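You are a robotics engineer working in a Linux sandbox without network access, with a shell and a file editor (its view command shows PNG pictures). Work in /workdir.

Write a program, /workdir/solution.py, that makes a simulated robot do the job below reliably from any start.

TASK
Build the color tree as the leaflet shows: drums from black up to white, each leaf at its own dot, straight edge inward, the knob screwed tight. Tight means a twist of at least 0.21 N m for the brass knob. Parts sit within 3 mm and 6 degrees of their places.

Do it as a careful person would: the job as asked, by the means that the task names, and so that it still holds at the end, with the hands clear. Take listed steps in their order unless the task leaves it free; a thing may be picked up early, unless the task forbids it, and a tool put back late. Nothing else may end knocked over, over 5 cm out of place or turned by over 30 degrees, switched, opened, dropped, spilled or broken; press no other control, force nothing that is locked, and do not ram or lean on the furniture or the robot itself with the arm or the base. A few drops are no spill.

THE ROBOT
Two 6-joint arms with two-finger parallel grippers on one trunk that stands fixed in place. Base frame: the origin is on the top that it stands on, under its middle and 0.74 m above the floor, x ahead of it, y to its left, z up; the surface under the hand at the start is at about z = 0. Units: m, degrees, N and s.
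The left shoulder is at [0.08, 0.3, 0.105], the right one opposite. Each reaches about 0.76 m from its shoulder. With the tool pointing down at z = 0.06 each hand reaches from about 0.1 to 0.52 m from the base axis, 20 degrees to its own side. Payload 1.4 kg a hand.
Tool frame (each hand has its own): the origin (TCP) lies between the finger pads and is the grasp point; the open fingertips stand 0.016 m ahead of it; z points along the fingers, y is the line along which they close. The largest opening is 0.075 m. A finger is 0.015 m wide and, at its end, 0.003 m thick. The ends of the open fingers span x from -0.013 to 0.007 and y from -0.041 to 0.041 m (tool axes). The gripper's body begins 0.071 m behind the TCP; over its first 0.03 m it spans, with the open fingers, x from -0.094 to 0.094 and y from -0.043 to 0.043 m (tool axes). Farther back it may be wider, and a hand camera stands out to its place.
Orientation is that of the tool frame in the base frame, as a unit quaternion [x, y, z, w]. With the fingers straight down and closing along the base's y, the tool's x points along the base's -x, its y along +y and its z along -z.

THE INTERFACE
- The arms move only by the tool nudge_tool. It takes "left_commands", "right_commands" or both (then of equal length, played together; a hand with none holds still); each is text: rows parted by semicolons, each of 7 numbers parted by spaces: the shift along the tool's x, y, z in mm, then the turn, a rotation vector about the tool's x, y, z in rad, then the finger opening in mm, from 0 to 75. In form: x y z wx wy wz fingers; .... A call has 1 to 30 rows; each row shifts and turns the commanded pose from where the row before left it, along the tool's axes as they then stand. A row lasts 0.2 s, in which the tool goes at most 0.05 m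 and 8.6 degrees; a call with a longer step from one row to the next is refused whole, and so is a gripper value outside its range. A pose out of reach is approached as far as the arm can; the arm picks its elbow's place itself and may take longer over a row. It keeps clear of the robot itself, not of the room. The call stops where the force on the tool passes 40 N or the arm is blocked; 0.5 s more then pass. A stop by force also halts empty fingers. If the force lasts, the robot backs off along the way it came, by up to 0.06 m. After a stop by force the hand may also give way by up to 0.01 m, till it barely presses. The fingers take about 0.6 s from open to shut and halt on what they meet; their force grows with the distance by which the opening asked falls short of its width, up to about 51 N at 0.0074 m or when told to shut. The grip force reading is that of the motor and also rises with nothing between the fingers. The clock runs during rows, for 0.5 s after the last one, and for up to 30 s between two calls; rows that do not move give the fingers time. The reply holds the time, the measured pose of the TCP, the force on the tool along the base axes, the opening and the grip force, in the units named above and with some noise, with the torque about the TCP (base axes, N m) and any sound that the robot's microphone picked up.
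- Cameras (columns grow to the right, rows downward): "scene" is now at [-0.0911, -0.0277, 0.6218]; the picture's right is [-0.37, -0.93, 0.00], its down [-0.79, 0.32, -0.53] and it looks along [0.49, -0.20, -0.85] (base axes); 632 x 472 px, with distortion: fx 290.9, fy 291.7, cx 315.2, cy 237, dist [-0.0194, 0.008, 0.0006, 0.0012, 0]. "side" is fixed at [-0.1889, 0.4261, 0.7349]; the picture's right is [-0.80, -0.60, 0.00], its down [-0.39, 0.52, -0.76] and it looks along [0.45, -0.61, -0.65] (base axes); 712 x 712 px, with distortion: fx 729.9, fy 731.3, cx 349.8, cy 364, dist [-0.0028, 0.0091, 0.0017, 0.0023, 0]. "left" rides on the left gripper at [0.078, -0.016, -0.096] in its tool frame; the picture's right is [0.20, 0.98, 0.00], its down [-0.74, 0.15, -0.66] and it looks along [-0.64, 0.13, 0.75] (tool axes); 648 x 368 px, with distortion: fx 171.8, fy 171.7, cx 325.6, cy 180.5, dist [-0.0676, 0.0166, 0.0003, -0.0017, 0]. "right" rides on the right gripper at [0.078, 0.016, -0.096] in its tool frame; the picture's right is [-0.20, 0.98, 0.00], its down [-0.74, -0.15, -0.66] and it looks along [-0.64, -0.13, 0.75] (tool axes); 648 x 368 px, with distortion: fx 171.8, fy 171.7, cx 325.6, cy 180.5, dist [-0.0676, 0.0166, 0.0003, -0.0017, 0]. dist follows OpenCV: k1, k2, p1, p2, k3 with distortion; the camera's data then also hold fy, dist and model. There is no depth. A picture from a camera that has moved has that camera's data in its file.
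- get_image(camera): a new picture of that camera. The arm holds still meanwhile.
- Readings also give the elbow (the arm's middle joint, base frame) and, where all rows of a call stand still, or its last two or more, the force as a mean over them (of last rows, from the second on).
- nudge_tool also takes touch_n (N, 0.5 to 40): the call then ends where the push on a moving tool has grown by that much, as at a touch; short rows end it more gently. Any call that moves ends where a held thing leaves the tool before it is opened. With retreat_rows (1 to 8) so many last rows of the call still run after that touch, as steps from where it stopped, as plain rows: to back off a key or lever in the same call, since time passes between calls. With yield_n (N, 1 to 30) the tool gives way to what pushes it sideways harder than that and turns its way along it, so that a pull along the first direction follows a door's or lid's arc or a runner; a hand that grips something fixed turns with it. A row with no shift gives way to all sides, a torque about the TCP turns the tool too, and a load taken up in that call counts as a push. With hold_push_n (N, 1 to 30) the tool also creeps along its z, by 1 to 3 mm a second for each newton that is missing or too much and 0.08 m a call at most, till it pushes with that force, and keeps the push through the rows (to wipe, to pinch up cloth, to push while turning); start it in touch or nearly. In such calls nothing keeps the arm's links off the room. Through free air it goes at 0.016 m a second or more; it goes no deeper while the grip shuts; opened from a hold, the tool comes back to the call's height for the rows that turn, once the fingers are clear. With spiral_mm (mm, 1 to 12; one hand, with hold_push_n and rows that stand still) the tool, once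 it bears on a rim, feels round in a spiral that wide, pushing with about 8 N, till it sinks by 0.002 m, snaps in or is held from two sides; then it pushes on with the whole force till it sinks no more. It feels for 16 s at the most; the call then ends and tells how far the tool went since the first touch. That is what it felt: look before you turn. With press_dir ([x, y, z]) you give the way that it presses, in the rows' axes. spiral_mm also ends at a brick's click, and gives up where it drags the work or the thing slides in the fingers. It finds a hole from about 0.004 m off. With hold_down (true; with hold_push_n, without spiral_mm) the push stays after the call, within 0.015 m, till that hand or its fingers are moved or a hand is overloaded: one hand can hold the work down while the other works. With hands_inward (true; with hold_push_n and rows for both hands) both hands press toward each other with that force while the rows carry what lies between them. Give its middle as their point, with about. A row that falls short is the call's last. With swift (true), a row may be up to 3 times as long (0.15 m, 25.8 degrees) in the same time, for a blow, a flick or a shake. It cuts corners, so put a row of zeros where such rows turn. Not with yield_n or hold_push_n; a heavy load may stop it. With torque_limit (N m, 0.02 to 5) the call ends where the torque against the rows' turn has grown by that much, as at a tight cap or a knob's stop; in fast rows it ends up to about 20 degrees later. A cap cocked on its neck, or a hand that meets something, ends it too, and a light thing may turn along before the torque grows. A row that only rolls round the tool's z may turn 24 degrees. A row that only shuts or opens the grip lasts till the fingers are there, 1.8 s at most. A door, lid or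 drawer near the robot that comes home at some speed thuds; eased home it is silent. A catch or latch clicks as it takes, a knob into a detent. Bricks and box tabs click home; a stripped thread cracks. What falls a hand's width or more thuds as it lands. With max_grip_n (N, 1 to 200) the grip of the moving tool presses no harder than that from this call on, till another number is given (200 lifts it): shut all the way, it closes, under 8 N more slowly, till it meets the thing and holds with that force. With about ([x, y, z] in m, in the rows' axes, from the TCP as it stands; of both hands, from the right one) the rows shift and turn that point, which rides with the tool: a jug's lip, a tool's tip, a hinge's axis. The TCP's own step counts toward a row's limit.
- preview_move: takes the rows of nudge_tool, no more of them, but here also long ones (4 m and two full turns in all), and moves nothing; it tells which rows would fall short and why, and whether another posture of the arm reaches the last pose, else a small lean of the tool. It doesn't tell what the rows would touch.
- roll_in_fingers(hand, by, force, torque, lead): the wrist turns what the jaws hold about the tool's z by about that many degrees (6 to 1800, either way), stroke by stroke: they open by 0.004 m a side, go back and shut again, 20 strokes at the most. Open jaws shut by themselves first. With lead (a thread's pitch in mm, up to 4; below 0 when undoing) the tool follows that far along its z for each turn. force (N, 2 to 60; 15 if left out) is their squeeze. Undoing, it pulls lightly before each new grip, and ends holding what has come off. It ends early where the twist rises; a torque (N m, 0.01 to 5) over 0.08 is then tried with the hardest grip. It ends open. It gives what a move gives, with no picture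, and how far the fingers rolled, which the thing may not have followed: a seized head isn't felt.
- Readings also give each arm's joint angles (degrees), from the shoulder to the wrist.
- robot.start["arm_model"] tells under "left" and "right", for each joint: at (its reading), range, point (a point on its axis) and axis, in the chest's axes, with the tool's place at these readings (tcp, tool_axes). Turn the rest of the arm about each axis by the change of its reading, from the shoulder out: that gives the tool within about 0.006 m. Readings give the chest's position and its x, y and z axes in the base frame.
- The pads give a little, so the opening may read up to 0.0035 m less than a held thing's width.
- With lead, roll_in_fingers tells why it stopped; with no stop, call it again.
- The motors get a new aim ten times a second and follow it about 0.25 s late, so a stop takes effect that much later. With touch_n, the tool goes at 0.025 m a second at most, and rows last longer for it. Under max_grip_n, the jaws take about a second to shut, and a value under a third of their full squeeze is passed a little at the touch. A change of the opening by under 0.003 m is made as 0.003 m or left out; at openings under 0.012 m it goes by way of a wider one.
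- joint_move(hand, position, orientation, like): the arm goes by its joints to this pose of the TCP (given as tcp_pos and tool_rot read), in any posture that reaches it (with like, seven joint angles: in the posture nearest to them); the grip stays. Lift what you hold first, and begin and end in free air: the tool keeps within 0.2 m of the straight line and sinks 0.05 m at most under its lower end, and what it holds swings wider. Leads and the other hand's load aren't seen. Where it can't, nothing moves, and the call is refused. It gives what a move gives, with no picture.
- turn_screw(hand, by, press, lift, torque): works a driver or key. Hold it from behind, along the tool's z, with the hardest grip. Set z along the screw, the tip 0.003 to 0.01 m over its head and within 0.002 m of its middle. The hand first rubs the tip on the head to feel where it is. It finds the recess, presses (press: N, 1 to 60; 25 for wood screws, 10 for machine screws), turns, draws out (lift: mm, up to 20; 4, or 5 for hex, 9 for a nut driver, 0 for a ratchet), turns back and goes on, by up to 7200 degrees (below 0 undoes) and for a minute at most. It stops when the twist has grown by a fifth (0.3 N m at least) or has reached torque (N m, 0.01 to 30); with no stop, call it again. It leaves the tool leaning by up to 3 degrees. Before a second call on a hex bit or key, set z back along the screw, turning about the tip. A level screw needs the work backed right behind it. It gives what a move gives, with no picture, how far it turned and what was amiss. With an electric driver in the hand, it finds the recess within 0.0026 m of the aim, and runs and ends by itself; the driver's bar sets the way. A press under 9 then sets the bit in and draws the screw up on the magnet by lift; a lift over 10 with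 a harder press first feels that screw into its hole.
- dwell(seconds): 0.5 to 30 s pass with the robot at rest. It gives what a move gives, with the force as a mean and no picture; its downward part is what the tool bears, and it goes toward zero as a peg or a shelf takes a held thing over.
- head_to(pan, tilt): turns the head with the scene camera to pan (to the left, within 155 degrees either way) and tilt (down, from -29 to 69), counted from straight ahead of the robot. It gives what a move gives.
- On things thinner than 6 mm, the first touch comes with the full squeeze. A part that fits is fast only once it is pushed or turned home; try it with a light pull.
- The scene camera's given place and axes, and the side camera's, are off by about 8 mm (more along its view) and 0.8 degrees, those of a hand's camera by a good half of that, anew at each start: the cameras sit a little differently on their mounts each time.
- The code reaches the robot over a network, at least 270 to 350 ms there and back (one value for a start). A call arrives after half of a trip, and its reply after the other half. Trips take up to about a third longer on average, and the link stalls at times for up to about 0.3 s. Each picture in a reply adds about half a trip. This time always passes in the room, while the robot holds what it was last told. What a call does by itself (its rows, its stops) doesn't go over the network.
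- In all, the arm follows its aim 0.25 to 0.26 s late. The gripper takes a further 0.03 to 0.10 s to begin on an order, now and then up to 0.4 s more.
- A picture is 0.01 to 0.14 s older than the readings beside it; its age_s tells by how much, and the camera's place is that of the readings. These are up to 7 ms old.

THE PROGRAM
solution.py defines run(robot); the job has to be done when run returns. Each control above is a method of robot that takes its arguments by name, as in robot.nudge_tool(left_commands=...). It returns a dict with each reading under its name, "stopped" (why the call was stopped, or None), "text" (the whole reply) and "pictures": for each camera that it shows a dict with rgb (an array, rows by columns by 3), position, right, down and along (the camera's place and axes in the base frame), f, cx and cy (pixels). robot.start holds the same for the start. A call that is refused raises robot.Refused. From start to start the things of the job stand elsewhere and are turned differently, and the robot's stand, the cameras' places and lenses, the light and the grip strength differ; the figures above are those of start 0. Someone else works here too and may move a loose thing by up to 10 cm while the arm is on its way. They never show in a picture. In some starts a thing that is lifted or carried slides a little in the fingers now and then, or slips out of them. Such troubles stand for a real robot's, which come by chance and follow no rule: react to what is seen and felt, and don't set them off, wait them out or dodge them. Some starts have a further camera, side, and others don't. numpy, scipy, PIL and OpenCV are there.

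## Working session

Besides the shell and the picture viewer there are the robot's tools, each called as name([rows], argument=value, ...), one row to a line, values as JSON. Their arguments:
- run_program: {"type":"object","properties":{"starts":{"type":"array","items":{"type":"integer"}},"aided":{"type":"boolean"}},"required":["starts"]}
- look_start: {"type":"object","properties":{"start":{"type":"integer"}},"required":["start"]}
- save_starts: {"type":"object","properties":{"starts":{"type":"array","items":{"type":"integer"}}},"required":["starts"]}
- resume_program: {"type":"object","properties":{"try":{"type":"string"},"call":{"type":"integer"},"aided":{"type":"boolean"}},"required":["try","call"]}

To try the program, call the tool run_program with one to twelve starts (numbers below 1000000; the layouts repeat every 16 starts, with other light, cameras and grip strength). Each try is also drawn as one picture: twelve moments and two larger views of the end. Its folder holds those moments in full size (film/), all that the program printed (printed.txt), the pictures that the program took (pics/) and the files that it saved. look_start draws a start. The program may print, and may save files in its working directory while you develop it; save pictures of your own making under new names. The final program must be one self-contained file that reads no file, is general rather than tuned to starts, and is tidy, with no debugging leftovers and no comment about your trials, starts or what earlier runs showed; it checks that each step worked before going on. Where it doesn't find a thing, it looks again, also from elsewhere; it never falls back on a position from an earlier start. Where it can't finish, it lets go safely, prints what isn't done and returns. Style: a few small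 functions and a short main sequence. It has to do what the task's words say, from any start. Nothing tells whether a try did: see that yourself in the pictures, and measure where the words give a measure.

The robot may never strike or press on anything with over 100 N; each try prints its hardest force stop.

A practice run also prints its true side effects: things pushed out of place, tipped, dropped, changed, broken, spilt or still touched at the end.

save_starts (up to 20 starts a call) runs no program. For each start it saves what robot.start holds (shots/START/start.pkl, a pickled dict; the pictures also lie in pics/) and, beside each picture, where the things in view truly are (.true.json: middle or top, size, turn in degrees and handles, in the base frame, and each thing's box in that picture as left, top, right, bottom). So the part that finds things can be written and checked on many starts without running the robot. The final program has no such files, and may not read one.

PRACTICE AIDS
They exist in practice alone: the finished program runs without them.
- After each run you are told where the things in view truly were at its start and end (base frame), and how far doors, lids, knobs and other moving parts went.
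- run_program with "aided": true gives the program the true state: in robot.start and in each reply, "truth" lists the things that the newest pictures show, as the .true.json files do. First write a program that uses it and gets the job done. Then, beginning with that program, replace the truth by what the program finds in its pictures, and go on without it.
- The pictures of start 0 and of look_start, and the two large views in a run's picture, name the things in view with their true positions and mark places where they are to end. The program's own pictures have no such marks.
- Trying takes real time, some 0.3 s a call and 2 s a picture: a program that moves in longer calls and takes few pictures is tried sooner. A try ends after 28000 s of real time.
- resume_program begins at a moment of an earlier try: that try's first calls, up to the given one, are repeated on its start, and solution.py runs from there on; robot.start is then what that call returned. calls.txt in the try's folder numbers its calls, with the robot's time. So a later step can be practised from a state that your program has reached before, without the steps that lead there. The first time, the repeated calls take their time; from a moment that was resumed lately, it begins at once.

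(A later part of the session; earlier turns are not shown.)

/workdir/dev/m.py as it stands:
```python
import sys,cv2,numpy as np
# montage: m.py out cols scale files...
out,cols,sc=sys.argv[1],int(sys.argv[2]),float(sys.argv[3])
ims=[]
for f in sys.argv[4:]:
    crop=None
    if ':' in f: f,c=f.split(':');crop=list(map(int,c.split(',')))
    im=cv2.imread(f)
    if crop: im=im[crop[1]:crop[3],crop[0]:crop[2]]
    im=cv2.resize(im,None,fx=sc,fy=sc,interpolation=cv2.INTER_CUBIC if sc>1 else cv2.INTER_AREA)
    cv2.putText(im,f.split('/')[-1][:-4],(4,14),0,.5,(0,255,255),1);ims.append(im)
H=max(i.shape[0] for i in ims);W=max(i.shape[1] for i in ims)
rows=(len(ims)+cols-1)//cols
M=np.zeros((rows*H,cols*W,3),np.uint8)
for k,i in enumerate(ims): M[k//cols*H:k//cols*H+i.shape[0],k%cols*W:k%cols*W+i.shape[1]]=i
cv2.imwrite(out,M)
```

run_program(starts=[154,155,156,157,158,159,160,161,162,163,164,165])

```text
start 154: the program ran to its end; ended at 2045 s after 801 calls; force stops 0; side effects: none; picture: runs/044_start154/film.png
truly, at the start (base frame, m): color tree foot middle [0.24, -0.192, 0.087], turned -89.0 degrees; black drum middle [0.187, -0.469, 0.016], turned 73.0 degrees; dark grey drum middle [0.182, 0.069, 0.014], turned -104.0 degrees; light grey drum middle [0.255, -0.528, 0.016], turned -169.0 degrees; white drum middle [0.104, -0.016, 0.015], turned 113.0 degrees; green hue leaf middle [0.333, 0.138, 0.075], turned -11.0 degrees; red hue leaf middle [0.324, 0.093, 0.076], turned -11.0 degrees; purple hue leaf middle [0.315, 0.048, 0.076], turned -11.0 degrees; yellow hue leaf middle [0.306, 0.003, 0.075], turned -11.0 degrees; blue hue leaf middle [0.404, -0.348, 0.076], turned 1.0 degrees; pink hue leaf middle [0.405, -0.394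, 0.075], turned 1.0 degrees; orange hue leaf middle [0.405, -0.44, 0.075], turned 1.0 degrees; teal hue leaf middle [0.396, -0.487, 0.075], turned 1.0 degrees; top disc middle [0.107, 0.163, 0.007], turned -59.0 degrees; brass knob middle [0.386, -0.561, 0.009], turned -95.0 degrees; leaf holder middle [0.299, 0.075, 0.012], turned -101.0 degrees
truly, at the end (base frame, m): color tree foot middle [0.232, -0.192, 0.087], turned 155.0 degrees; black drum middle [0.232, -0.192, 0.041], turned 70.0 degrees; dark grey drum middle [0.233, -0.192, 0.071], turned 88.0 degrees; light grey drum middle [0.232, -0.192, 0.101], turned 153.0 degrees; white drum middle [0.232, -0.192, 0.131], turned 66.0 degrees; green hue leaf middle [0.171, -0.215, 0.078], turned -160.0 degrees; red hue leaf middle [0.26, -0.133, 0.078], turned 65.0 degrees; purple hue leaf middle [0.292, -0.22, 0.078], turned -25.0 degrees; yellow hue leaf middle [0.172, -0.165, 0.078], turned 155.0 degrees; blue hue leaf middle [0.255, -0.254, 0.078], turned -70.0 degrees; pink hue leaf middle [0.294, -0.169, 0.078], turned 20.0 degrees; orange hue leaf middle [0.209, -0.131, 0.078], turned 110.0 degrees; teal hue leaf middle [0.209, -0.243, 0.078], turned -115.0 degrees; top disc middle [0.232, -0.192, 0.153], turned 8.0 degrees; brass knob middle [0.232, -0.192, 0.169], turned 54.0 degrees; set square middle [0.069, 0.619, 0.187], turned 104.0 degrees
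Trouble: the disc is not where it was
The colour tree is built.

start 155: the program crashed; ended at 1356 s after 542 calls; force stops 0; side effects: none; picture: runs/044_start155/film.png
truly, at the start (base frame, m): color tree foot middle [0.378, -0.003, 0.087], turned 93.0 degrees; black drum middle [0.194, -0.059, 0.016], turned 69.0 degrees; dark grey drum middle [0.292, 0.279, 0.014], turned 94.0 degrees; light grey drum middle [0.319, -0.239, 0.016], turned 0.0 degrees; white drum middle [0.218, 0.191, 0.015], turned 28.0 degrees; green hue leaf middle [0.411, 0.29, 0.075], turned 0.0 degrees; red hue leaf middle [0.411, 0.244, 0.076], turned 0.0 degrees; purple hue leaf middle [0.41, 0.198, 0.076], turned 0.0 degrees; yellow hue leaf middle [0.41, 0.152, 0.075], turned 0.0 degrees; blue hue leaf middle [0.448, -0.175, 0.076], turned 12.0 degrees; pink hue leaf middle [0.457, -0.22, 0.075], turned 12.0 degrees; orange hue leaf middle [0.468, -0.269, 0.075], turned 12.0 degrees; teal hue leaf middle [0.466, -0.312, 0.075], turned 12.0 degrees; top disc middle [0.191, 0.32, 0.007], turned -102.0 degrees; brass knob middle [0.355, -0.404, 0.009], turned -149.0 degrees; leaf holder middle [0.441, -0.247, 0.012], turned -78.0 degrees
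truly, at the end (base frame, m): color tree foot middle [0.37, -0.009, 0.087], turned -128.0 degrees; black drum middle [0.37, -0.01, 0.042], turned -127.0 degrees; dark grey drum middle [0.37, -0.009, 0.071], turned -116.0 degrees; light grey drum middle [0.369, -0.009, 0.101], turned 167.0 degrees; white drum middle [0.369, -0.009, 0.132], turned 137.0 degrees; green hue leaf middle [0.378, -0.075, 0.078], turned -83.0 degrees; red hue leaf middle [0.318, 0.031, 0.078], turned 142.0 degrees; purple hue leaf middle [0.41, 0.043, 0.078], turned 52.0 degrees; yellow hue leaf middle [0.328, -0.061, 0.078], turned -129.0 degrees; blue hue leaf middle [0.435, -0.001, 0.078], turned 7.0 degrees; pink hue leaf middle [0.362, 0.056, 0.078], turned 97.0 degrees; orange hue leaf middle [0.304, -0.017, 0.078], turned -173.0 degrees; teal hue leaf middle [0.413, -0.044, 0.078], turned -38.0 degrees; top disc middle [0.191, 0.32, 0.007], turned -102.0 degrees; brass knob middle [0.355, -0.404, 0.009], turned -149.0 degrees; leaf holder middle [0.389, 0.221, 0.012], turned -90.0 degrees
Trouble: the right arm cannot get there
Traceback (most recent call last):
  File "solution.py", line 2104, in persist
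    return step(world, *arguments)
  File "solution.py", line 1775, in stack
    fetch_round(world, name)
    ~~~~~~~~~~~^^^^^^^^^^^^^
  File "solution.py", line 1659, in fetch_round
    return take_round(name, *plan)
  File "solution.py", line 1612, in take_round
    arm.go(backed(grip(), way))
    ~~~~~~^^^^^^^^^^^^^^^^^^^^^
  File "solution.py", line 945, in go
    self.finish(self.line(goal, step), settle)
    ~~~~~~~~~~~^^^^^^^^^^^^^^^^^^^^^^^^^^^^^^^
  File "solution.py", line 935, in finish
    done = self.play(np.vstack([path, path[-1] + SETTLE]) if settle else path)
  File "solution.py", line 924, in play
    self.hear(reply)
    ~~~~~~~~~^^^^^^^
  File "solution.py", line 911, in hear
    raise Trouble("the %s arm cannot get there" % self.side)
<run_path>.Trouble: the right arm cannot get there

During handling of the above exception, another exception occurred:

Traceback (most recent call last):
  File "solution.py", line 2182, in run
    persist(world, stack, "disc")
    ~~~~~~~^^^^^^^^^^^^^^^^^^^^^^
  File "solution.py", line 2107, in persist
    back_off(world)
    ~~~~~~~~^^^^^^^
  File "solution.py", line 2095, in back_off
    arm.go(backed(arm.tool(), .05), settle=False)
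    ~~~~~~^^^^^^^^^^^^^^^^^^^^^^^^^^^^^^^^^^^^^^^
  File "solution.py", line 945, in go
    self.finish(self.line(goal, step), settle)
    ~~~~~~~~~~~^^^^^^^^^^^^^^^^^^^^^^^^^^^^^^^
  File "solution.py", line 935, in finish
    done = self.play(np.vstack([path, path[-1] + SETTLE]) if settle else path)
  File "solution.py", line 922, in play
    reply = self.world.robot.nudge_tool(**self.commands(part), **options)
Refused: row 4 steps farther than a row can; nothing moved

start 156: the program ran to its end; ended at 2334 s after 900 calls; force stops 1, the hardest at 40 N; side effects: none; picture: runs/044_start156/film.png
truly, at the start (base frame, m): color tree foot middle [0.255, -0.187, 0.087], turned 114.0 degrees; black drum middle [0.22, -0.381, 0.016], turned 137.0 degrees; dark grey drum middle [0.165, -0.007, 0.014], turned -36.0 degrees; light grey drum middle [0.122, -0.436, 0.016], turned 3.0 degrees; white drum middle [0.256, -0.008, 0.015], turned -97.0 degrees; green hue leaf middle [0.386, 0.161, 0.075], turned 6.0 degrees; red hue leaf middle [0.39, 0.115, 0.076], turned 6.0 degrees; purple hue leaf middle [0.395, 0.069, 0.076], turned 6.0 degrees; yellow hue leaf middle [0.4, 0.023, 0.075], turned 6.0 degrees; blue hue leaf middle [0.405, -0.393, 0.076], turned -2.0 degrees; pink hue leaf middle [0.404, -0.439, 0.075], turned -2.0 degrees; orange hue leaf middle [0.402, -0.485, 0.075], turned -2.0 degrees; teal hue leaf middle [0.39, -0.53, 0.075], turned -2.0 degrees; top disc middle [0.126, 0.159, 0.007], turned 91.0 degrees; brass knob middle [0.249, -0.59, 0.009], turned 11.0 degrees; leaf holder middle [0.372, 0.09, 0.012], turned -84.0 degrees
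truly, at the end (base frame, m): color tree foot middle [0.221, -0.24, 0.087], turned -155.0 degrees; black drum middle [0.221, -0.24, 0.042], turned 0.0 degrees; dark grey drum middle [0.221, -0.239, 0.071], turned 18.0 degrees; light grey drum middle [0.221, -0.239, 0.101], turned -124.0 degrees; white drum middle [0.222, -0.239, 0.132], turned -35.0 degrees; green hue leaf middle [0.202, -0.303, 0.078], turned -110.0 degrees; red hue leaf middle [0.163, -0.038, 0.05], turned 107.0 degrees; purple hue leaf middle [0.281, -0.212, 0.078], turned 25.0 degrees; yellow hue leaf middle [0.163, -0.271, 0.078], turned -155.0 degrees; blue hue leaf middle [0.283, -0.262, 0.078], turned -20.0 degrees; pink hue leaf middle [0.243, -0.177, 0.078], turned 70.0 degrees; orange hue leaf middle [0.402, -0.485, 0.075], turned -2.0 degrees; teal hue leaf middle [0.245, -0.29, 0.078], turned -65.0 degrees; top disc middle [0.126, 0.159, 0.007], turned 91.0 degrees; brass knob middle [0.249, -0.59, 0.009], turned 11.0 degrees; set square middle [0.069, 0.619, 0.187], turned 104.0 degrees
Trouble: the foot has been moved
Trouble: the left hand is held up
Trouble: the pink leaf missed its slot
Trouble: the pink leaf missed its slot
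Trouble: the red leaf missed its slot
Trouble: the red leaf missed its slot
Trouble: the red leaf missed its slot
Trouble: the red leaf missed its slot
Trouble: the red leaf missed its slot
Trouble: the red leaf missed its slot
Trouble: the red leaf missed its slot
Trouble: the red leaf missed its slot
Giving up: the red leaf missed its slot
Not done: the disc is not in its place; the knob is not in its place; the yellow leaf is not in its place; the red leaf is not in its place; the orange leaf is not in its place; the knob is not tight

start 157: the program ran to its end; ended at 2024 s after 783 calls; force stops 0; side effects: none; picture: runs/044_start157/film.png
truly, at the start (base frame, m): color tree foot middle [0.182, -0.054, 0.087], turned 88.0 degrees; black drum middle [0.14, -0.201, 0.016], turned 10.0 degrees; dark grey drum middle [0.09, 0.118, 0.014], turned -12.0 degrees; light grey drum middle [0.313, -0.323, 0.016], turned -56.0 degrees; white drum middle [0.294, 0.139, 0.015], turned -149.0 degrees; green hue leaf middle [0.453, 0.122, 0.075], turned 4.0 degrees; red hue leaf middle [0.457, 0.076, 0.076], turned 4.0 degrees; purple hue leaf middle [0.46, 0.031, 0.076], turned 4.0 degrees; yellow hue leaf middle [0.464, -0.015, 0.075], turned 4.0 degrees; blue hue leaf middle [0.445, -0.191, 0.076], turned 18.0 degrees; pink hue leaf middle [0.46, -0.234, 0.075], turned 18.0 degrees; orange hue leaf middle [0.475, -0.278, 0.075], turned 18.0 degrees; teal hue leaf middle [0.479, -0.325, 0.075], turned 18.0 degrees; top disc middle [0.26, 0.271, 0.007], turned 12.0 degrees; leaf holder middle [0.447, -0.263, 0.012], turned -72.0 degrees; leaf holder middle [0.437, 0.052, 0.012], turned -86.0 degrees
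truly, at the end (base frame, m): color tree foot middle [0.174, -0.061, 0.087], turned -167.0 degrees; black drum middle [0.174, -0.061, 0.041], turned 173.0 degrees; dark grey drum middle [0.174, -0.061, 0.071], turned 22.0 degrees; light grey drum middle [0.175, -0.061, 0.101], turned 93.0 degrees; white drum middle [0.174, -0.061, 0.131], turned -81.0 degrees; green hue leaf middle [0.14, -0.117, 0.078], turned -122.0 degrees; red hue leaf middle [0.159, 0.003, 0.078], turned 103.0 degrees; purple hue leaf middle [0.239, -0.046, 0.078], turned 13.0 degrees; yellow hue leaf middle [0.11, -0.076, 0.078], turned -167.0 degrees; blue hue leaf middle [0.23, -0.096, 0.078], turned -32.0 degrees; pink hue leaf middle [0.209, -0.005, 0.078], turned 58.0 degrees; orange hue leaf middle [0.118, -0.026, 0.078], turned 148.0 degrees; teal hue leaf middle [0.187, -0.115, 0.078], turned -77.0 degrees; top disc middle [0.175, -0.061, 0.153], turned 47.0 degrees; brass knob middle [0.174, -0.061, 0.169], turned 159.0 degrees; set square middle [0.069, 0.719, 0.187], turned 104.0 degrees
Trouble: the light grey drum is not where it was
The colour tree is built.

start 158: the program ran to its end; ended at 787 s after 337 calls; force stops 0; side effects: none; picture: runs/044_start158/film.png
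truly, at the start (base frame, m): color tree foot middle [0.304, 0.154, 0.087], turned 89.0 degrees; black drum middle [0.246, -0.038, 0.016], turned -165.0 degrees; dark grey drum middle [0.167, 0.356, 0.014], turned 23.0 degrees; light grey drum middle [0.192, -0.183, 0.016], turned 11.0 degrees; white drum middle [0.24, 0.376, 0.015], turned -30.0 degrees; green hue leaf middle [0.403, 0.454, 0.075], turned 6.0 degrees; red hue leaf middle [0.408, 0.408, 0.076], turned 6.0 degrees; purple hue leaf middle [0.413, 0.362, 0.076], turned 6.0 degrees; yellow hue leaf middle [0.418, 0.317, 0.075], turned 6.0 degrees; blue hue leaf middle [0.385, -0.048, 0.076], turned -13.0 degrees; pink hue leaf middle [0.375, -0.093, 0.075], turned -13.0 degrees; orange hue leaf middle [0.365, -0.138, 0.075], turned -13.0 degrees; teal hue leaf middle [0.344, -0.18, 0.075], turned -13.0 degrees; top disc middle [-0.004, 0.461, 0.007], turned 28.0 degrees; brass knob middle [0.213, -0.25, 0.009], turned -15.0 degrees; leaf holder middle [0.39, 0.383, 0.012], turned -84.0 degrees
truly, at the end (base frame, m): color tree foot middle [0.299, 0.157, 0.087], turned -167.0 degrees; black drum middle [0.299, 0.156, 0.042], turned -31.0 degrees; dark grey drum middle [0.3, 0.157, 0.071], turned -170.0 degrees; light grey drum middle [0.299, 0.157, 0.101], turned -172.0 degrees; white drum middle [0.299, 0.156, 0.132], turned 99.0 degrees; green hue leaf middle [0.404, 0.494, 0.075], turned -1.0 degrees; red hue leaf middle [0.403, 0.459, 0.076], turned -1.0 degrees; purple hue leaf middle [0.402, 0.411, 0.076], turned -1.0 degrees; yellow hue leaf middle [0.401, 0.356, 0.075], turned -1.0 degrees; blue hue leaf middle [0.354, 0.121, 0.078], turned -32.0 degrees; pink hue leaf middle [0.375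, -0.093, 0.075], turned -13.0 degrees; orange hue leaf middle [0.365, -0.138, 0.075], turned -13.0 degrees; teal hue leaf middle [0.311, 0.103, 0.078], turned -77.0 degrees; top disc middle [-0.004, 0.461, 0.007], turned 28.0 degrees; brass knob middle [0.213, -0.25, 0.009], turned -15.0 degrees; leaf holder middle [0.382, 0.431, 0.012], turned -91.0 degrees
Trouble: the white drum is not where it was
Trouble: the second holder is not where it was
Trouble: the fingers missed the green leaf
Trouble: the fingers missed the green leaf
Trouble: the fingers missed the green leaf
Trouble: the fingers missed the green leaf
Trouble: the fingers missed the green leaf
Trouble: the fingers missed the green leaf
Trouble: the fingers missed the green leaf
Giving up: the fingers missed the green leaf
Not done: the disc is not in its place; the knob is not in its place; the yellow leaf is not in its place; the green leaf is not in its place; the purple leaf is not in its place; the pink leaf is not in its place; the red leaf is not in its place; the orange leaf is not in its place; the knob is not tight

start 159: the program ran to its end; ended at 2117 s after 842 calls; force stops 0; side effects: none; picture: runs/044_start159/film.png
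truly, at the start (base frame, m): color tree foot middle [0.249, -0.181, 0.087], turned -3.0 degrees; black drum middle [-0.049, -0.25, 0.016], turned -38.0 degrees; dark grey drum middle [0.113, 0.046, 0.014], turned -34.0 degrees; light grey drum middle [0.057, -0.464, 0.016], turned 16.0 degrees; white drum middle [0.039, -0.141, 0.015], turned 88.0 degrees; green hue leaf middle [0.336, 0.112, 0.075], turned -3.0 degrees; red hue leaf middle [0.333, 0.067, 0.076], turned -3.0 degrees; purple hue leaf middle [0.331, 0.021, 0.076], turned -3.0 degrees; yellow hue leaf middle [0.33, -0.025, 0.075], turned -3.0 degrees; blue hue leaf middle [0.296, -0.36, 0.076], turned -15.0 degrees; pink hue leaf middle [0.283, -0.405, 0.075], turned -15.0 degrees; orange hue leaf middle [0.271, -0.449, 0.075], turned -15.0 degrees; teal hue leaf middle [0.249, -0.491, 0.075], turned -15.0 degrees; top disc middle [0.073, 0.154, 0.007], turned -32.0 degrees; brass knob middle [-0.014, -0.423, 0.009], turned -84.0 degrees; leaf holder middle [0.257, -0.421, 0.012], turned -105.0 degrees
truly, at the end (base frame, m): color tree foot middle [0.242, -0.184, 0.087], turned -164.0 degrees; black drum middle [0.242, -0.184, 0.041], turned -72.0 degrees; dark grey drum middle [0.242, -0.184, 0.071], turned -136.0 degrees; light grey drum middle [0.241, -0.185, 0.101], turned -53.0 degrees; white drum middle [0.242, -0.185, 0.131], turned 1.0 degrees; green hue leaf middle [0.21, -0.242, 0.078], turned -119.0 degrees; red hue leaf middle [0.224, -0.121, 0.078], turned 106.0 degrees; purple hue leaf middle [0.305, -0.166, 0.078], turned 16.0 degrees; yellow hue leaf middle [0.178, -0.202, 0.078], turned -164.0 degrees; blue hue leaf middle [0.299, -0.216, 0.078], turned -29.0 degrees; pink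 hue leaf middle [0.274, -0.127, 0.078], turned 61.0 degrees; orange hue leaf middle [0.184, -0.152, 0.078], turned 151.0 degrees; teal hue leaf middle [0.257, -0.238, 0.078], turned -74.0 degrees; top disc middle [0.241, -0.184, 0.153], turned -105.0 degrees; brass knob middle [0.242, -0.184, 0.169], turned 47.0 degrees; leaf holder middle [0.257, -0.421, 0.012], turned -105.0 degrees
Trouble: the black drum slipped out of the fingers
Trouble: the knob is not where it was
The colour tree is built.

start 160: the program ran to its end; ended at 1916 s after 763 calls; force stops 0; side effects: none; picture: runs/044_start160/film.png
truly, at the start (base frame, m): color tree foot middle [0.284, -0.171, 0.087], turned 177.0 degrees; black drum middle [0.264, -0.345, 0.016], turned 128.0 degrees; dark grey drum middle [0.125, 0.059, 0.014], turned 165.0 degrees; light grey drum middle [0.25, -0.424, 0.016], turned 37.0 degrees; white drum middle [0.23, -0.03, 0.015], turned 175.0 degrees; green hue leaf middle [0.425, 0.122, 0.075], turned 24.0 degrees; red hue leaf middle [0.444, 0.08, 0.076], turned 24.0 degrees; purple hue leaf middle [0.463, 0.039, 0.076], turned 24.0 degrees; yellow hue leaf middle [0.482, -0.003, 0.075], turned 24.0 degrees; blue hue leaf middle [0.376, -0.348, 0.076], turned 35.0 degrees; pink hue leaf middle [0.403, -0.386, 0.075], turned 35.0 degrees; orange hue leaf middle [0.43, -0.423, 0.075], turned 35.0 degrees; teal hue leaf middle [0.448, -0.467, 0.075], turned 35.0 degrees; top disc middle [0.238, 0.185, 0.007], turned -54.0 degrees; brass knob middle [0.296, -0.579, 0.009], turned 91.0 degrees; leaf holder middle [0.434, 0.051, 0.012], turned -66.0 degrees
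truly, at the end (base frame, m): color tree foot middle [0.274, -0.171, 0.087], turned -147.0 degrees; black drum middle [0.274, -0.171, 0.041], turned -127.0 degrees; dark grey drum middle [0.274, -0.171, 0.071], turned -99.0 degrees; light grey drum middle [0.274, -0.171, 0.101], turned 142.0 degrees; white drum middle [0.274, -0.171, 0.131], turned 151.0 degrees; green hue leaf middle [0.26, -0.235, 0.078], turned -102.0 degrees; red hue leaf middle [0.239, -0.116, 0.078], turned 123.0 degrees; purple hue leaf middle [0.33, -0.135, 0.078], turned 33.0 degrees; yellow hue leaf middle [0.219, -0.207, 0.078], turned -147.0 degrees; blue hue leaf middle [0.338, -0.185, 0.078], turned -12.0 degrees; pink hue leaf middle [0.288, -0.106, 0.078], turned 78.0 degrees; orange hue leaf middle [0.21, -0.157, 0.078], turned 168.0 degrees; teal hue leaf middle [0.304, -0.218, 0.078], turned -57.0 degrees; top disc middle [0.274, -0.171, 0.153], turned -39.0 degrees; brass knob middle [0.274, -0.171, 0.169], turned -98.0 degrees; set square middle [0.069, 0.619, 0.187], turned 104.0 degrees
Trouble: the left arm cannot get there
The colour tree is built.

start 161: the program ran to its end; ended at 1845 s after 750 calls; force stops 0; side effects: none; picture: runs/044_start161/film.png
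truly, at the start (base frame, m): color tree foot middle [0.361, 0.021, 0.087], turned 168.0 degrees; black drum middle [0.231, -0.156, 0.016], turned 64.0 degrees; dark grey drum middle [0.227, 0.193, 0.014], turned -80.0 degrees; light grey drum middle [0.145, -0.219, 0.016], turned 146.0 degrees; white drum middle [0.188, 0.12, 0.015], turned -34.0 degrees; green hue leaf middle [0.386, 0.323, 0.075], turned 2.0 degrees; red hue leaf middle [0.387, 0.277, 0.076], turned 2.0 degrees; purple hue leaf middle [0.389, 0.231, 0.076], turned 2.0 degrees; yellow hue leaf middle [0.391, 0.185, 0.075], turned 2.0 degrees; blue hue leaf middle [0.472, -0.14, 0.076], turned -1.0 degrees; pink hue leaf middle [0.472, -0.185, 0.075], turned -1.0 degrees; orange hue leaf middle [0.471, -0.231, 0.075], turned -1.0 degrees; teal hue leaf middle [0.46, -0.283, 0.075], turned -1.0 degrees; top disc middle [0.256, 0.312, 0.007], turned 62.0 degrees; brass knob middle [0.313, -0.173, 0.009], turned -155.0 degrees; leaf holder middle [0.367, 0.253, 0.012], turned -88.0 degrees
truly, at the end (base frame, m): color tree foot middle [0.352, 0.022, 0.087], turned -130.0 degrees; black drum middle [0.352, 0.022, 0.041], turned 130.0 degrees; dark grey drum middle [0.352, 0.022, 0.071], turned -14.0 degrees; light grey drum middle [0.352, 0.022, 0.101], turned -53.0 degrees; white drum middle [0.352, 0.022, 0.131], turned 1.0 degrees; green hue leaf middle [0.358, -0.044, 0.078], turned -85.0 degrees; red hue leaf middle [0.302, 0.064, 0.078], turned 140.0 degrees; purple hue leaf middle [0.395, 0.073, 0.078], turned 50.0 degrees; yellow hue leaf middle [0.31, -0.028, 0.078], turned -130.0 degrees; blue hue leaf middle [0.418, 0.028, 0.078], turned 5.0 degrees; pink hue leaf middle [0.347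, 0.088, 0.078], turned 95.0 degrees; orange hue leaf middle [0.287, 0.016, 0.078], turned -175.0 degrees; teal hue leaf middle [0.395, -0.013, 0.078], turned -40.0 degrees; top disc middle [0.352, 0.022, 0.153], turned 104.0 degrees; brass knob middle [0.352, 0.022, 0.169], turned -87.0 degrees; leaf holder middle [0.367, 0.253, 0.012], turned -88.0 degrees
Trouble: the black drum slipped out of the fingers
The colour tree is built.

start 162: the program ran to its end; ended at 1796 s after 722 calls; force stops 0; side effects: none; picture: runs/044_start162/film.png
truly, at the start (base frame, m): color tree foot middle [0.401, -0.156, 0.087], turned 179.0 degrees; black drum middle [0.2, -0.158, 0.016], turned -107.0 degrees; dark grey drum middle [0.168, 0.097, 0.014], turned 144.0 degrees; light grey drum middle [0.24, -0.275, 0.016], turned -3.0 degrees; white drum middle [0.2, -0.039, 0.015], turned -178.0 degrees; green hue leaf middle [0.401, 0.142, 0.075], turned 8.0 degrees; red hue leaf middle [0.408, 0.096, 0.076], turned 8.0 degrees; purple hue leaf middle [0.414, 0.051, 0.076], turned 8.0 degrees; yellow hue leaf middle [0.421, 0.005, 0.075], turned 8.0 degrees; blue hue leaf middle [0.378, -0.362, 0.076], turned -2.0 degrees; pink hue leaf middle [0.376, -0.408, 0.075], turned -2.0 degrees; orange hue leaf middle [0.374, -0.454, 0.075], turned -2.0 degrees; teal hue leaf middle [0.361, -0.499, 0.075], turned -2.0 degrees; top disc middle [0.177, 0.209, 0.007], turned 155.0 degrees; brass knob middle [0.219, -0.423, 0.009], turned -82.0 degrees; leaf holder middle [0.39, 0.071, 0.012], turned -82.0 degrees
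truly, at the end (base frame, m): color tree foot middle [0.394, -0.16, 0.087], turned -146.0 degrees; black drum middle [0.395, -0.16, 0.041], turned -46.0 degrees; dark grey drum middle [0.395, -0.16, 0.071], turned 127.0 degrees; light grey drum middle [0.394, -0.16, 0.101], turned -4.0 degrees; white drum middle [0.394, -0.16, 0.131], turned 176.0 degrees; green hue leaf middle [0.381, -0.225, 0.078], turned -101.0 degrees; red hue leaf middle [0.358, -0.105, 0.078], turned 124.0 degrees; purple hue leaf middle [0.449, -0.124, 0.078], turned 34.0 degrees; yellow hue leaf middle [0.339, -0.197, 0.078], turned -146.0 degrees; blue hue leaf middle [0.459, -0.173, 0.078], turned -11.0 degrees; pink hue leaf middle [0.407, -0.095, 0.078], turned 79.0 degrees; orange hue leaf middle [0.33, -0.147, 0.078], turned 169.0 degrees; teal hue leaf middle [0.425, -0.206, 0.078], turned -56.0 degrees; top disc middle [0.394, -0.16, 0.153], turned 39.0 degrees; brass knob middle [0.394, -0.16, 0.169], turned 59.0 degrees; set square middle [0.069, 0.669, 0.187], turned 104.0 degrees
The colour tree is built.

start 163: the program ran to its end; ended at 2119 s after 827 calls; force stops 0; side effects: none; picture: runs/044_start163/film.png
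truly, at the start (base frame, m): color tree foot middle [0.281, -0.037, 0.087], turned -70.0 degrees; black drum middle [0.018, -0.141, 0.016], turned 93.0 degrees; dark grey drum middle [0.017, 0.156, 0.014], turned 24.0 degrees; light grey drum middle [0.096, -0.165, 0.016], turned -121.0 degrees; white drum middle [0.101, 0.003, 0.015], turned 148.0 degrees; green hue leaf middle [0.334, 0.286, 0.075], turned 7.0 degrees; red hue leaf middle [0.339, 0.241, 0.076], turned 7.0 degrees; purple hue leaf middle [0.344, 0.201, 0.076], turned 7.0 degrees; yellow hue leaf middle [0.35, 0.155, 0.075], turned 7.0 degrees; blue hue leaf middle [0.346, -0.257, 0.076], turned 30.0 degrees; pink hue leaf middle [0.369, -0.297, 0.075], turned 30.0 degrees; orange hue leaf middle [0.391, -0.337, 0.075], turned 30.0 degrees; teal hue leaf middle [0.405, -0.382, 0.075], turned 30.0 degrees; top disc middle [0.215, 0.293, 0.007], turned -141.0 degrees; brass knob middle [0.152, -0.342, 0.009], turned -82.0 degrees; leaf holder middle [0.321, 0.221, 0.012], turned -83.0 degrees
truly, at the end (base frame, m): color tree foot middle [0.27, -0.036, 0.087], turned 152.0 degrees; black drum middle [0.27, -0.036, 0.041], turned 44.0 degrees; dark grey drum middle [0.27, -0.036, 0.071], turned -119.0 degrees; light grey drum middle [0.27, -0.036, 0.101], turned 150.0 degrees; white drum middle [0.27, -0.036, 0.131], turned 99.0 degrees; green hue leaf middle [0.207, -0.055, 0.078], turned -163.0 degrees; red hue leaf middle [0.301, 0.023, 0.078], turned 62.0 degrees; purple hue leaf middle [0.329, -0.066, 0.078], turned -28.0 degrees; yellow hue leaf middle [0.212, -0.005, 0.078], turned 152.0 degrees; blue hue leaf middle [0.29, -0.099, 0.078], turned -73.0 degrees; pink hue leaf middle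 [0.333, -0.016, 0.078], turned 17.0 degrees; orange hue leaf middle [0.251, 0.027, 0.078], turned 107.0 degrees; teal hue leaf middle [0.244, -0.085, 0.078], turned -118.0 degrees; top disc middle [0.27, -0.035, 0.153], turned 88.0 degrees; brass knob middle [0.27, -0.036, 0.169], turned 150.0 degrees; leaf holder middle [0.321, 0.221, 0.012], turned -83.0 degrees
Trouble: the right arm cannot get there
Trouble: the right arm cannot get there
The colour tree is built.

start 164: the program ran to its end; ended at 1851 s after 747 calls; force stops 0; side effects: none; picture: runs/044_start164/film.png
truly, at the start (base frame, m): color tree foot middle [0.375, -0.037, 0.087], turned -177.0 degrees; black drum middle [0.198, -0.189, 0.016], turned -34.0 degrees; dark grey drum middle [0.266, 0.145, 0.014], turned -94.0 degrees; light grey drum middle [0.265, -0.23, 0.016], turned 171.0 degrees; white drum middle [0.189, 0.09, 0.015], turned 33.0 degrees; green hue leaf middle [0.48, 0.256, 0.075], turned -12.0 degrees; red hue leaf middle [0.471, 0.211, 0.076], turned -12.0 degrees; purple hue leaf middle [0.461, 0.166, 0.076], turned -12.0 degrees; yellow hue leaf middle [0.452, 0.121, 0.075], turned -12.0 degrees; blue hue leaf middle [0.457, -0.226, 0.076], turned -23.0 degrees; pink hue leaf middle [0.44, -0.269, 0.075], turned -23.0 degrees; orange hue leaf middle [0.422, -0.311, 0.075], turned -23.0 degrees; teal hue leaf middle [0.394, -0.349, 0.075], turned -23.0 degrees; top disc middle [0.255, 0.34, 0.007], turned -93.0 degrees; brass knob middle [0.203, -0.331, 0.009], turned -13.0 degrees; leaf holder middle [0.445, 0.192, 0.012], turned -102.0 degrees
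truly, at the end (base frame, m): color tree foot middle [0.363, -0.041, 0.087], turned -133.0 degrees; black drum middle [0.363, -0.041, 0.041], turned 45.0 degrees; dark grey drum middle [0.364, -0.041, 0.071], turned -86.0 degrees; light grey drum middle [0.363, -0.041, 0.101], turned -124.0 degrees; white drum middle [0.363, -0.041, 0.131], turned 45.0 degrees; green hue leaf middle [0.366, -0.107, 0.078], turned -88.0 degrees; red hue leaf middle [0.315, 0.003, 0.078], turned 137.0 degrees; purple hue leaf middle [0.408, 0.007, 0.078], turned 47.0 degrees; yellow hue leaf middle [0.319, -0.09, 0.078], turned -133.0 degrees; blue hue leaf middle [0.429, -0.039, 0.078], turned 2.0 degrees; pink hue leaf middle [0.361, 0.025, 0.078], turned 92.0 degrees; orange hue leaf middle [0.298, -0.044, 0.078], turned -178.0 degrees; teal hue leaf middle [0.404, -0.079, 0.078], turned -43.0 degrees; top disc middle [0.363, -0.041, 0.153], turned -63.0 degrees; brass knob middle [0.363, -0.041, 0.169], turned 108.0 degrees; leaf holder middle [0.411, -0.282, 0.012], turned -113.0 degrees
Trouble: the disc is not where it was
The colour tree is built.

start 165: the program ran to its end; ended at 1860 s after 746 calls; force stops 0; side effects: none; picture: runs/044_start165/film.png
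truly, at the start (base frame, m): color tree foot middle [0.412, -0.213, 0.087], turned 6.0 degrees; black drum middle [0.252, -0.422, 0.016], turned 137.0 degrees; dark grey drum middle [0.101, -0.044, 0.014], turned 120.0 degrees; light grey drum middle [0.185, -0.45, 0.016], turned 172.0 degrees; white drum middle [0.227, -0.179, 0.015], turned 14.0 degrees; green hue leaf middle [0.448, 0.109, 0.075], turned -11.0 degrees; red hue leaf middle [0.438, 0.064, 0.076], turned -11.0 degrees; purple hue leaf middle [0.43, 0.018, 0.076], turned -11.0 degrees; yellow hue leaf middle [0.421, -0.027, 0.075], turned -11.0 degrees; blue hue leaf middle [0.399, -0.387, 0.076], turned -7.0 degrees; pink hue leaf middle [0.394, -0.433, 0.075], turned -7.0 degrees; orange hue leaf middle [0.389, -0.479, 0.075], turned -7.0 degrees; teal hue leaf middle [0.373, -0.523, 0.075], turned -7.0 degrees; top disc middle [0.122, -0.181, 0.007], turned -138.0 degrees; brass knob middle [0.116, -0.474, 0.009], turned -137.0 degrees; leaf holder middle [0.413, 0.045, 0.012], turned -101.0 degrees
truly, at the end (base frame, m): color tree foot middle [0.402, -0.218, 0.087], turned -139.0 degrees; black drum middle [0.402, -0.218, 0.041], turned 106.0 degrees; dark grey drum middle [0.402, -0.218, 0.071], turned -163.0 degrees; light grey drum middle [0.402, -0.218, 0.101], turned -178.0 degrees; white drum middle [0.402, -0.218, 0.131], turned 164.0 degrees; green hue leaf middle [0.397, -0.284, 0.078], turned -94.0 degrees; red hue leaf middle [0.359, -0.168, 0.078], turned 131.0 degrees; purple hue leaf middle [0.452, -0.175, 0.078], turned 41.0 degrees; yellow hue leaf middle [0.352, -0.261, 0.078], turned -139.0 degrees; blue hue leaf middle [0.468, -0.223, 0.078], turned -4.0 degrees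; pink hue leaf middle [0.407, -0.153, 0.078], turned 86.0 degrees; orange hue leaf middle [0.336, -0.214, 0.078], turned 176.0 degrees; teal hue leaf middle [0.438, -0.261, 0.078], turned -49.0 degrees; top disc middle [0.402, -0.219, 0.153], turned 160.0 degrees; brass knob middle [0.402, -0.218, 0.169], turned -20.0 degrees; set square middle [0.069, 0.619, 0.187], turned 104.0 degrees
The colour tree is built.
```

```bash
cd /workdir
for s in 155 156 158; do echo == $s; ls runs/044_start$s | tr '\n' ' '; ls runs/044_start$s/pics | grep png | tail -14 | tr '\n' ' '; echo; tail -3 runs/044_start$s/calls.txt; done; grep -v "nudge_tool$\|get_image$\|preview_move$\|head_to$" runs/044_start156/calls.txt | head; cat src/h3_hand.py
```

```text
== 155
calls.txt film film.png pics printed.txt solution.py 551_right.png 553_left.png 555_left.png 557_left.png 559_left.png 563_right.png 566_scene.png 567_left.png 568_left.png 570_left.png 572_left.png 581_left.png 586_right.png 588_right.png 
539 1351.8 s get_image
540 1353.5 s nudge_tool
541 1355.4 s nudge_tool
== 156
calls.txt film film.png pics printed.txt solution.py 911_left.png 912_left.png 914_left.png 916_left.png 924_scene.png 925_left.png 926_left.png 928_left.png 930_left.png 938_scene.png 939_left.png 940_left.png 942_left.png 944_left.png 
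898 2326.0 s nudge_tool
899 2327.8 s nudge_tool
900 2333.8 s nudge_tool
== 158
calls.txt film film.png pics printed.txt solution.py 330_left.png 333_left.png 340_left.png 342_left.png 344_left.png 350_left.png 353_left.png 355_left.png 361_left.png 363_left.png 365_left.png 371_left.png 374_left.png 376_left.png 
335 782.8 s nudge_tool
336 784.4 s nudge_tool
337 787.3 s nudge_tool
# ---------------------------------------------------------------- handing things over

LETTING_GO = .025


def holder_of(world, name):
    return world.arms.get(world.parent[name])


def close_in(arm, name, local, ways):
    """Comes to a grip on a thing in steps, with a look before and after each."""
    world = arm.world
    for way in [*ways, None]:
        view = world.look(arm.side)
        if holder_of(world, name):
            world.sight(view, name)
        else:
            world.expect(view, world.parent[name] or name)
        if way is not None:
            arm.go(backed(world.where(name) @ local, way))
    note("grip", name, mm(inv(world.where(name) @ local) @ arm.tool()))  #DBG
    arm.reach(world.where(name) @ local)


def peering(arm, grips):
    """Tool poses behind and beside grips on a thing, from which the hand's camera sees its face."""
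    return grips @ pose((0, -.04 * SIDE[arm.side], -.085))


def meeting_places(giver, name, held, width, grip):
    """Poses of a thing in free air at which the giver's grip on it and the other hand's both suit, the best first."""
    taker, uniform, count = giver.other, giver.world.chance.uniform, 50000
    spots = np.c_[uniform(.12, .38, count), uniform(-.2, .2, count), uniform(.1, .34, count)]
    rolls = flat(0, 0, uniform(-110, 110, count) * (width > TAB_WIDTH / 2))
    poses = tool(spots, uniform(-120, 120, count), uniform(10, 105, count)) @ rolls @ inv(grip)
    poses = poses[np.minimum(slack(giver.solve(poses @ held)), slack(taker.solve(poses @ grip))) > 12][:600]
    giving, taking, load = poses @ held, poses @ grip, carried(name, inv(held))
    ease = np.min([giver.ease(giving, width, [name], load), taker.ease(taking, 0, [name], carried(name, inv(grip))),
                   giver.ease(backed(giving, .05), width + LETTING_GO, [name], NO_BALLS),
                   taker.ease(backed(taking, .085), KIT[name].opening, [name], NO_BALLS),
                   taker.ease(peering(taker, taking), KIT[name].opening, [name], NO_BALLS)], 0)
    between = ball_gap(*giver.body(giver.solve(giving), width), *taker.body(taker.solve(taking), KIT[name].opening))
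    gaps = giver.clearance(giver.solve(giving), width, load, [name], REST)
    score = ease + 20 * np.minimum(gaps, .04) + 2 * place(taking) @ (X - Z)
    fine = (ease > .3) & (between > .002)
    note("meeting", fine.sum(), ease[fine].max(initial=0), between[fine].min(initial=9))  #DBG
    return poses[fine][np.argsort(-score[fine])]


def resight(arm, name):
    """Looks how the thing lies in the hand now, for it may have slid."""
    arm.allow_slide(2.5)
    for camera in ("scene", arm.side):
        arm.world.sight(arm.world.look(camera), name, .2)


def hand_over(giver, name, local):
    world, taker, held = giver.world, giver.other, inv(giver.world.belief.values[name])
    taker.rest()
    places = meeting_places(giver, name, held, giver.width, local)
    if not len(places):
        raise Trouble("no place for the hands to meet")
    giver.travel(places[0] @ held)
    resight(giver, name)
    taker.opening = KIT[name].opening
    taker.travel(peering(taker, world.where(name) @ local))
    world.belief.loosen(taker.side, spread(2, .3))
    giver.allow_slide(1)
    close_in(taker, name, local, (.085, .03, 0))
    taker.take_hold(name, KIT[name].span)
    giver.grip(giver.width + LETTING_GO)
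    giver.go(backed(giver.tool(), .05), settle=False)
    world.sight(world.look(giver.side), name)
    giver.rest()


def best_handover(giver, name, held, width):
    """The grip for the other hand that leaves the most places to meet at, and their number."""
    grips = [opposite_grip(held)] if name in HUES else end_grips(name, held)
    counts = [len(meeting_places(giver, name, held, width, grip)) for grip in grips]
    return grips[np.argmax(counts)], max(counts)


def relay(giver, name):
    hand_over(giver, name, best_handover(giver, name, inv(giver.world.belief.values[name]), giver.width)[0])


def gathering_plans(world, name, where):
    """The grips on a lying thing as (score, arm, grip, width, middle), also those that the robot may not allow."""
    grips = edge_grips(name, where) if name in HUES else side_grips(name)
    for arm, (liking, grip, width, middle) in itertools.product(world.arms.values(), grips):
        ends = np.array([where @ grip, backed(where @ grip, .07)])
        with world.daring():
            possible = arm.ease(ends, width + LETTING_GO, [name], NO_BALLS).min() > 0
        if possible:
            yield min(*arm.ease(ends, width + LETTING_GO, [name], NO_BALLS), .6) + liking, arm, grip, width, middle


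def gathering_grip(world, name):
    """The best arm and grip for a lying thing; a leaf has to be handed over from it."""
    where = world.where(name)
    for _, arm, grip, width, middle in sorted(gathering_plans(world, name, where), key=lambda plan: -plan[0]):
        arm.opening = min(width + LETTING_GO, .075)
        if (name in DRUMS or best_handover(arm, name, grip, width)[1] > 1) and arm.may_approach(where @ grip, .07):
            return arm, grip, width, middle
    raise Trouble("no arm reaches the " + title(name))


def gather(world, name):
    """Picks up a thing that has fallen over; for a leaf, the fingertips rest on the table."""
    arm, grip, width, middle = gathering_grip(world, name)
    say("gather", name, arm.side, middle[2], mm(world.where(name) @ grip)[:3], 180 - tilt(world.where(name) @ grip))  #DBG
    arm.travel(backed(world.where(name) @ grip, .07))
    close_in(arm, name, backed(grip, .015), (.02, 0))
    arm.go(backed(world.where(name) @ grip, -.006), settle=False, step=.004)
    arm.take_hold(name, width, middle)
    arm.go(raised(arm.tool(), .06), settle=False, step=.008)
    resight(arm, name)
    return arm
```

View /workdir/runs/044_start158/film.png

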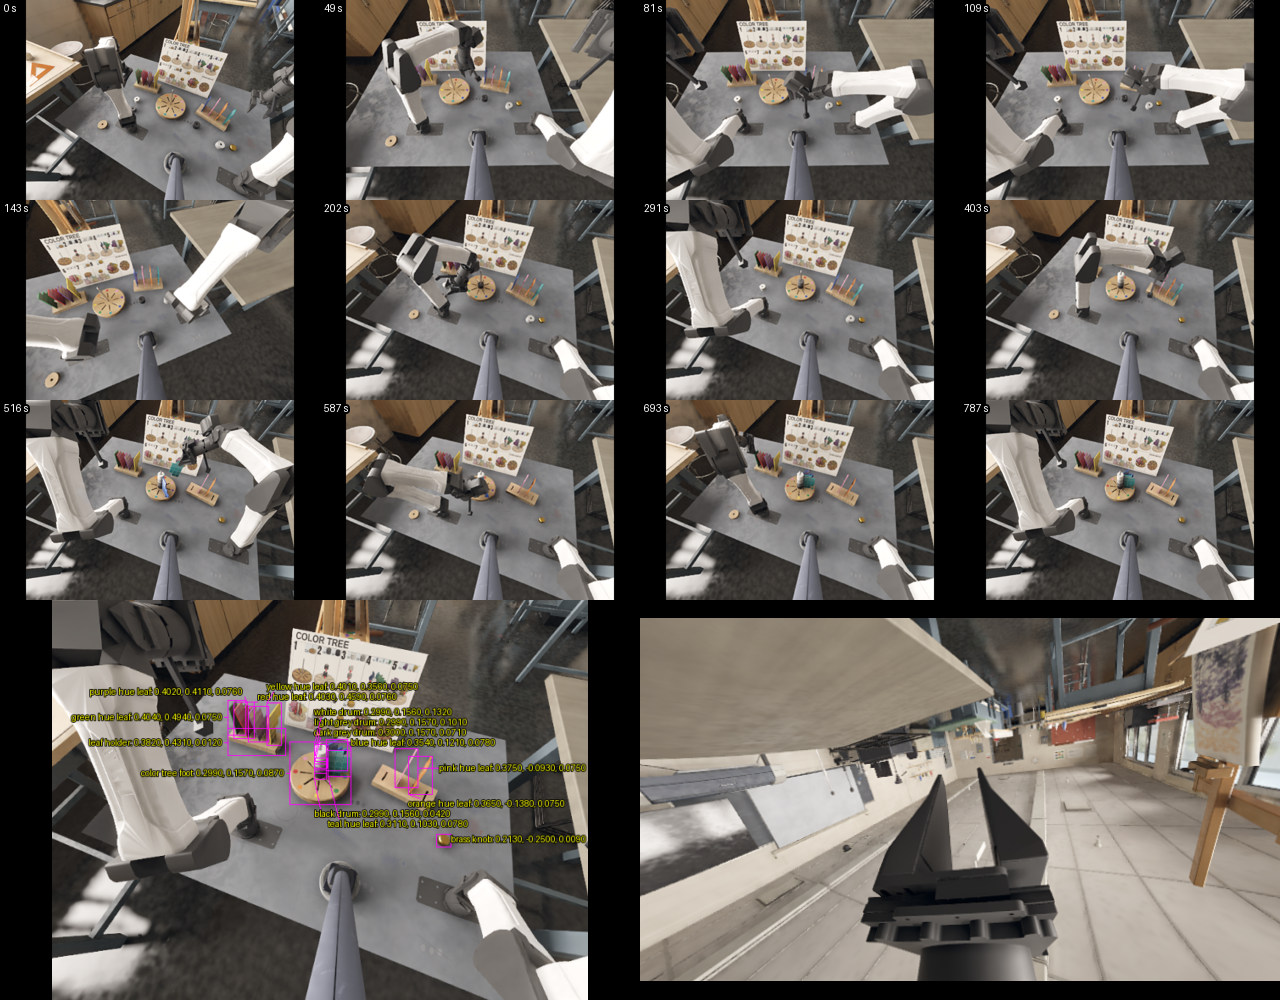

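View /workdir/runs/044_start156/film.png

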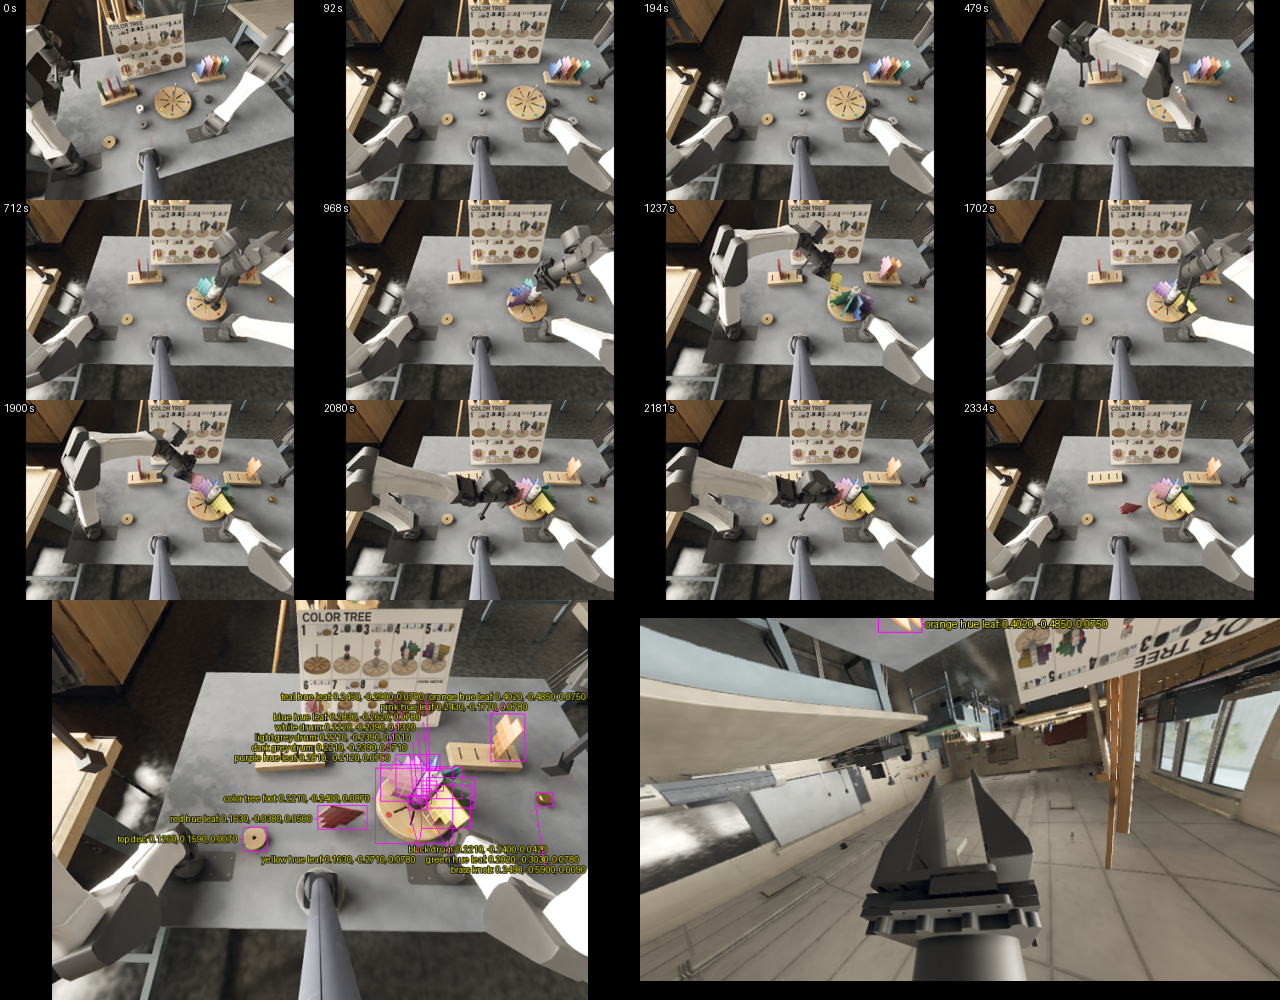

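```bash
cd /workdir && ls runs/044_start158/pics | grep png | tail -34 | tr '\n' ' '; P=runs/044_start158/pics; python3 dev/m.py v/a.png 2 1.2 $(ls $P/*.png | tail -25 | head -4) $(ls $P/*.png | tail -21 | head -3) $(ls $P/*.png | tail -1); P=runs/044_start156/pics; echo; ls $P | grep png | tail -70 | tr '\n' ' '; python3 dev/m.py v/b.png 2 1.2 $(ls $P/*.png | tail -40 | head -5 | tail -4) $(ls $P/*.png | tail -2)
```

```text
259_left.png 261_left.png 265_right.png 271_scene.png 272_left.png 273_left.png 275_left.png 277_left.png 287_left.png 290_left.png 302_left.png 304_left.png 305_left.png 307_left.png 309_left.png 311_left.png 318_left.png 320_left.png 322_left.png 328_left.png 330_left.png 333_left.png 340_left.png 342_left.png 344_left.png 350_left.png 353_left.png 355_left.png 361_left.png 363_left.png 365_left.png 371_left.png 374_left.png 376_left.png 
755_left.png 757_left.png 759_left.png 763_right.png 766_scene.png 767_left.png 768_left.png 770_left.png 772_left.png 780_scene.png 781_left.png 782_left.png 784_left.png 786_left.png 794_scene.png 795_left.png 796_left.png 798_left.png 800_left.png 809_left.png 813_right.png 815_right.png 817_right.png 823_scene.png 824_right.png 827_left.png 829_left.png 831_left.png 833_left.png 837_right.png 840_scene.png 841_left.png 842_left.png 844_left.png 846_left.png 854_scene.png 855_left.png 856_left.png 858_left.png 860_left.png 868_scene.png 869_left.png 870_left.png 872_left.png 874_left.png 882_scene.png 883_left.png 884_left.png 886_left.png 888_left.png 896_scene.png 897_left.png 898_left.png 900_left.png 902_left.png 910_scene.png 911_left.png 912_left.png 914_left.png 916_left.png 924_scene.png 925_left.png 926_left.png 928_left.png 930_left.png 938_scene.png 939_left.png 940_left.png 942_left.png 944_left.png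 
```

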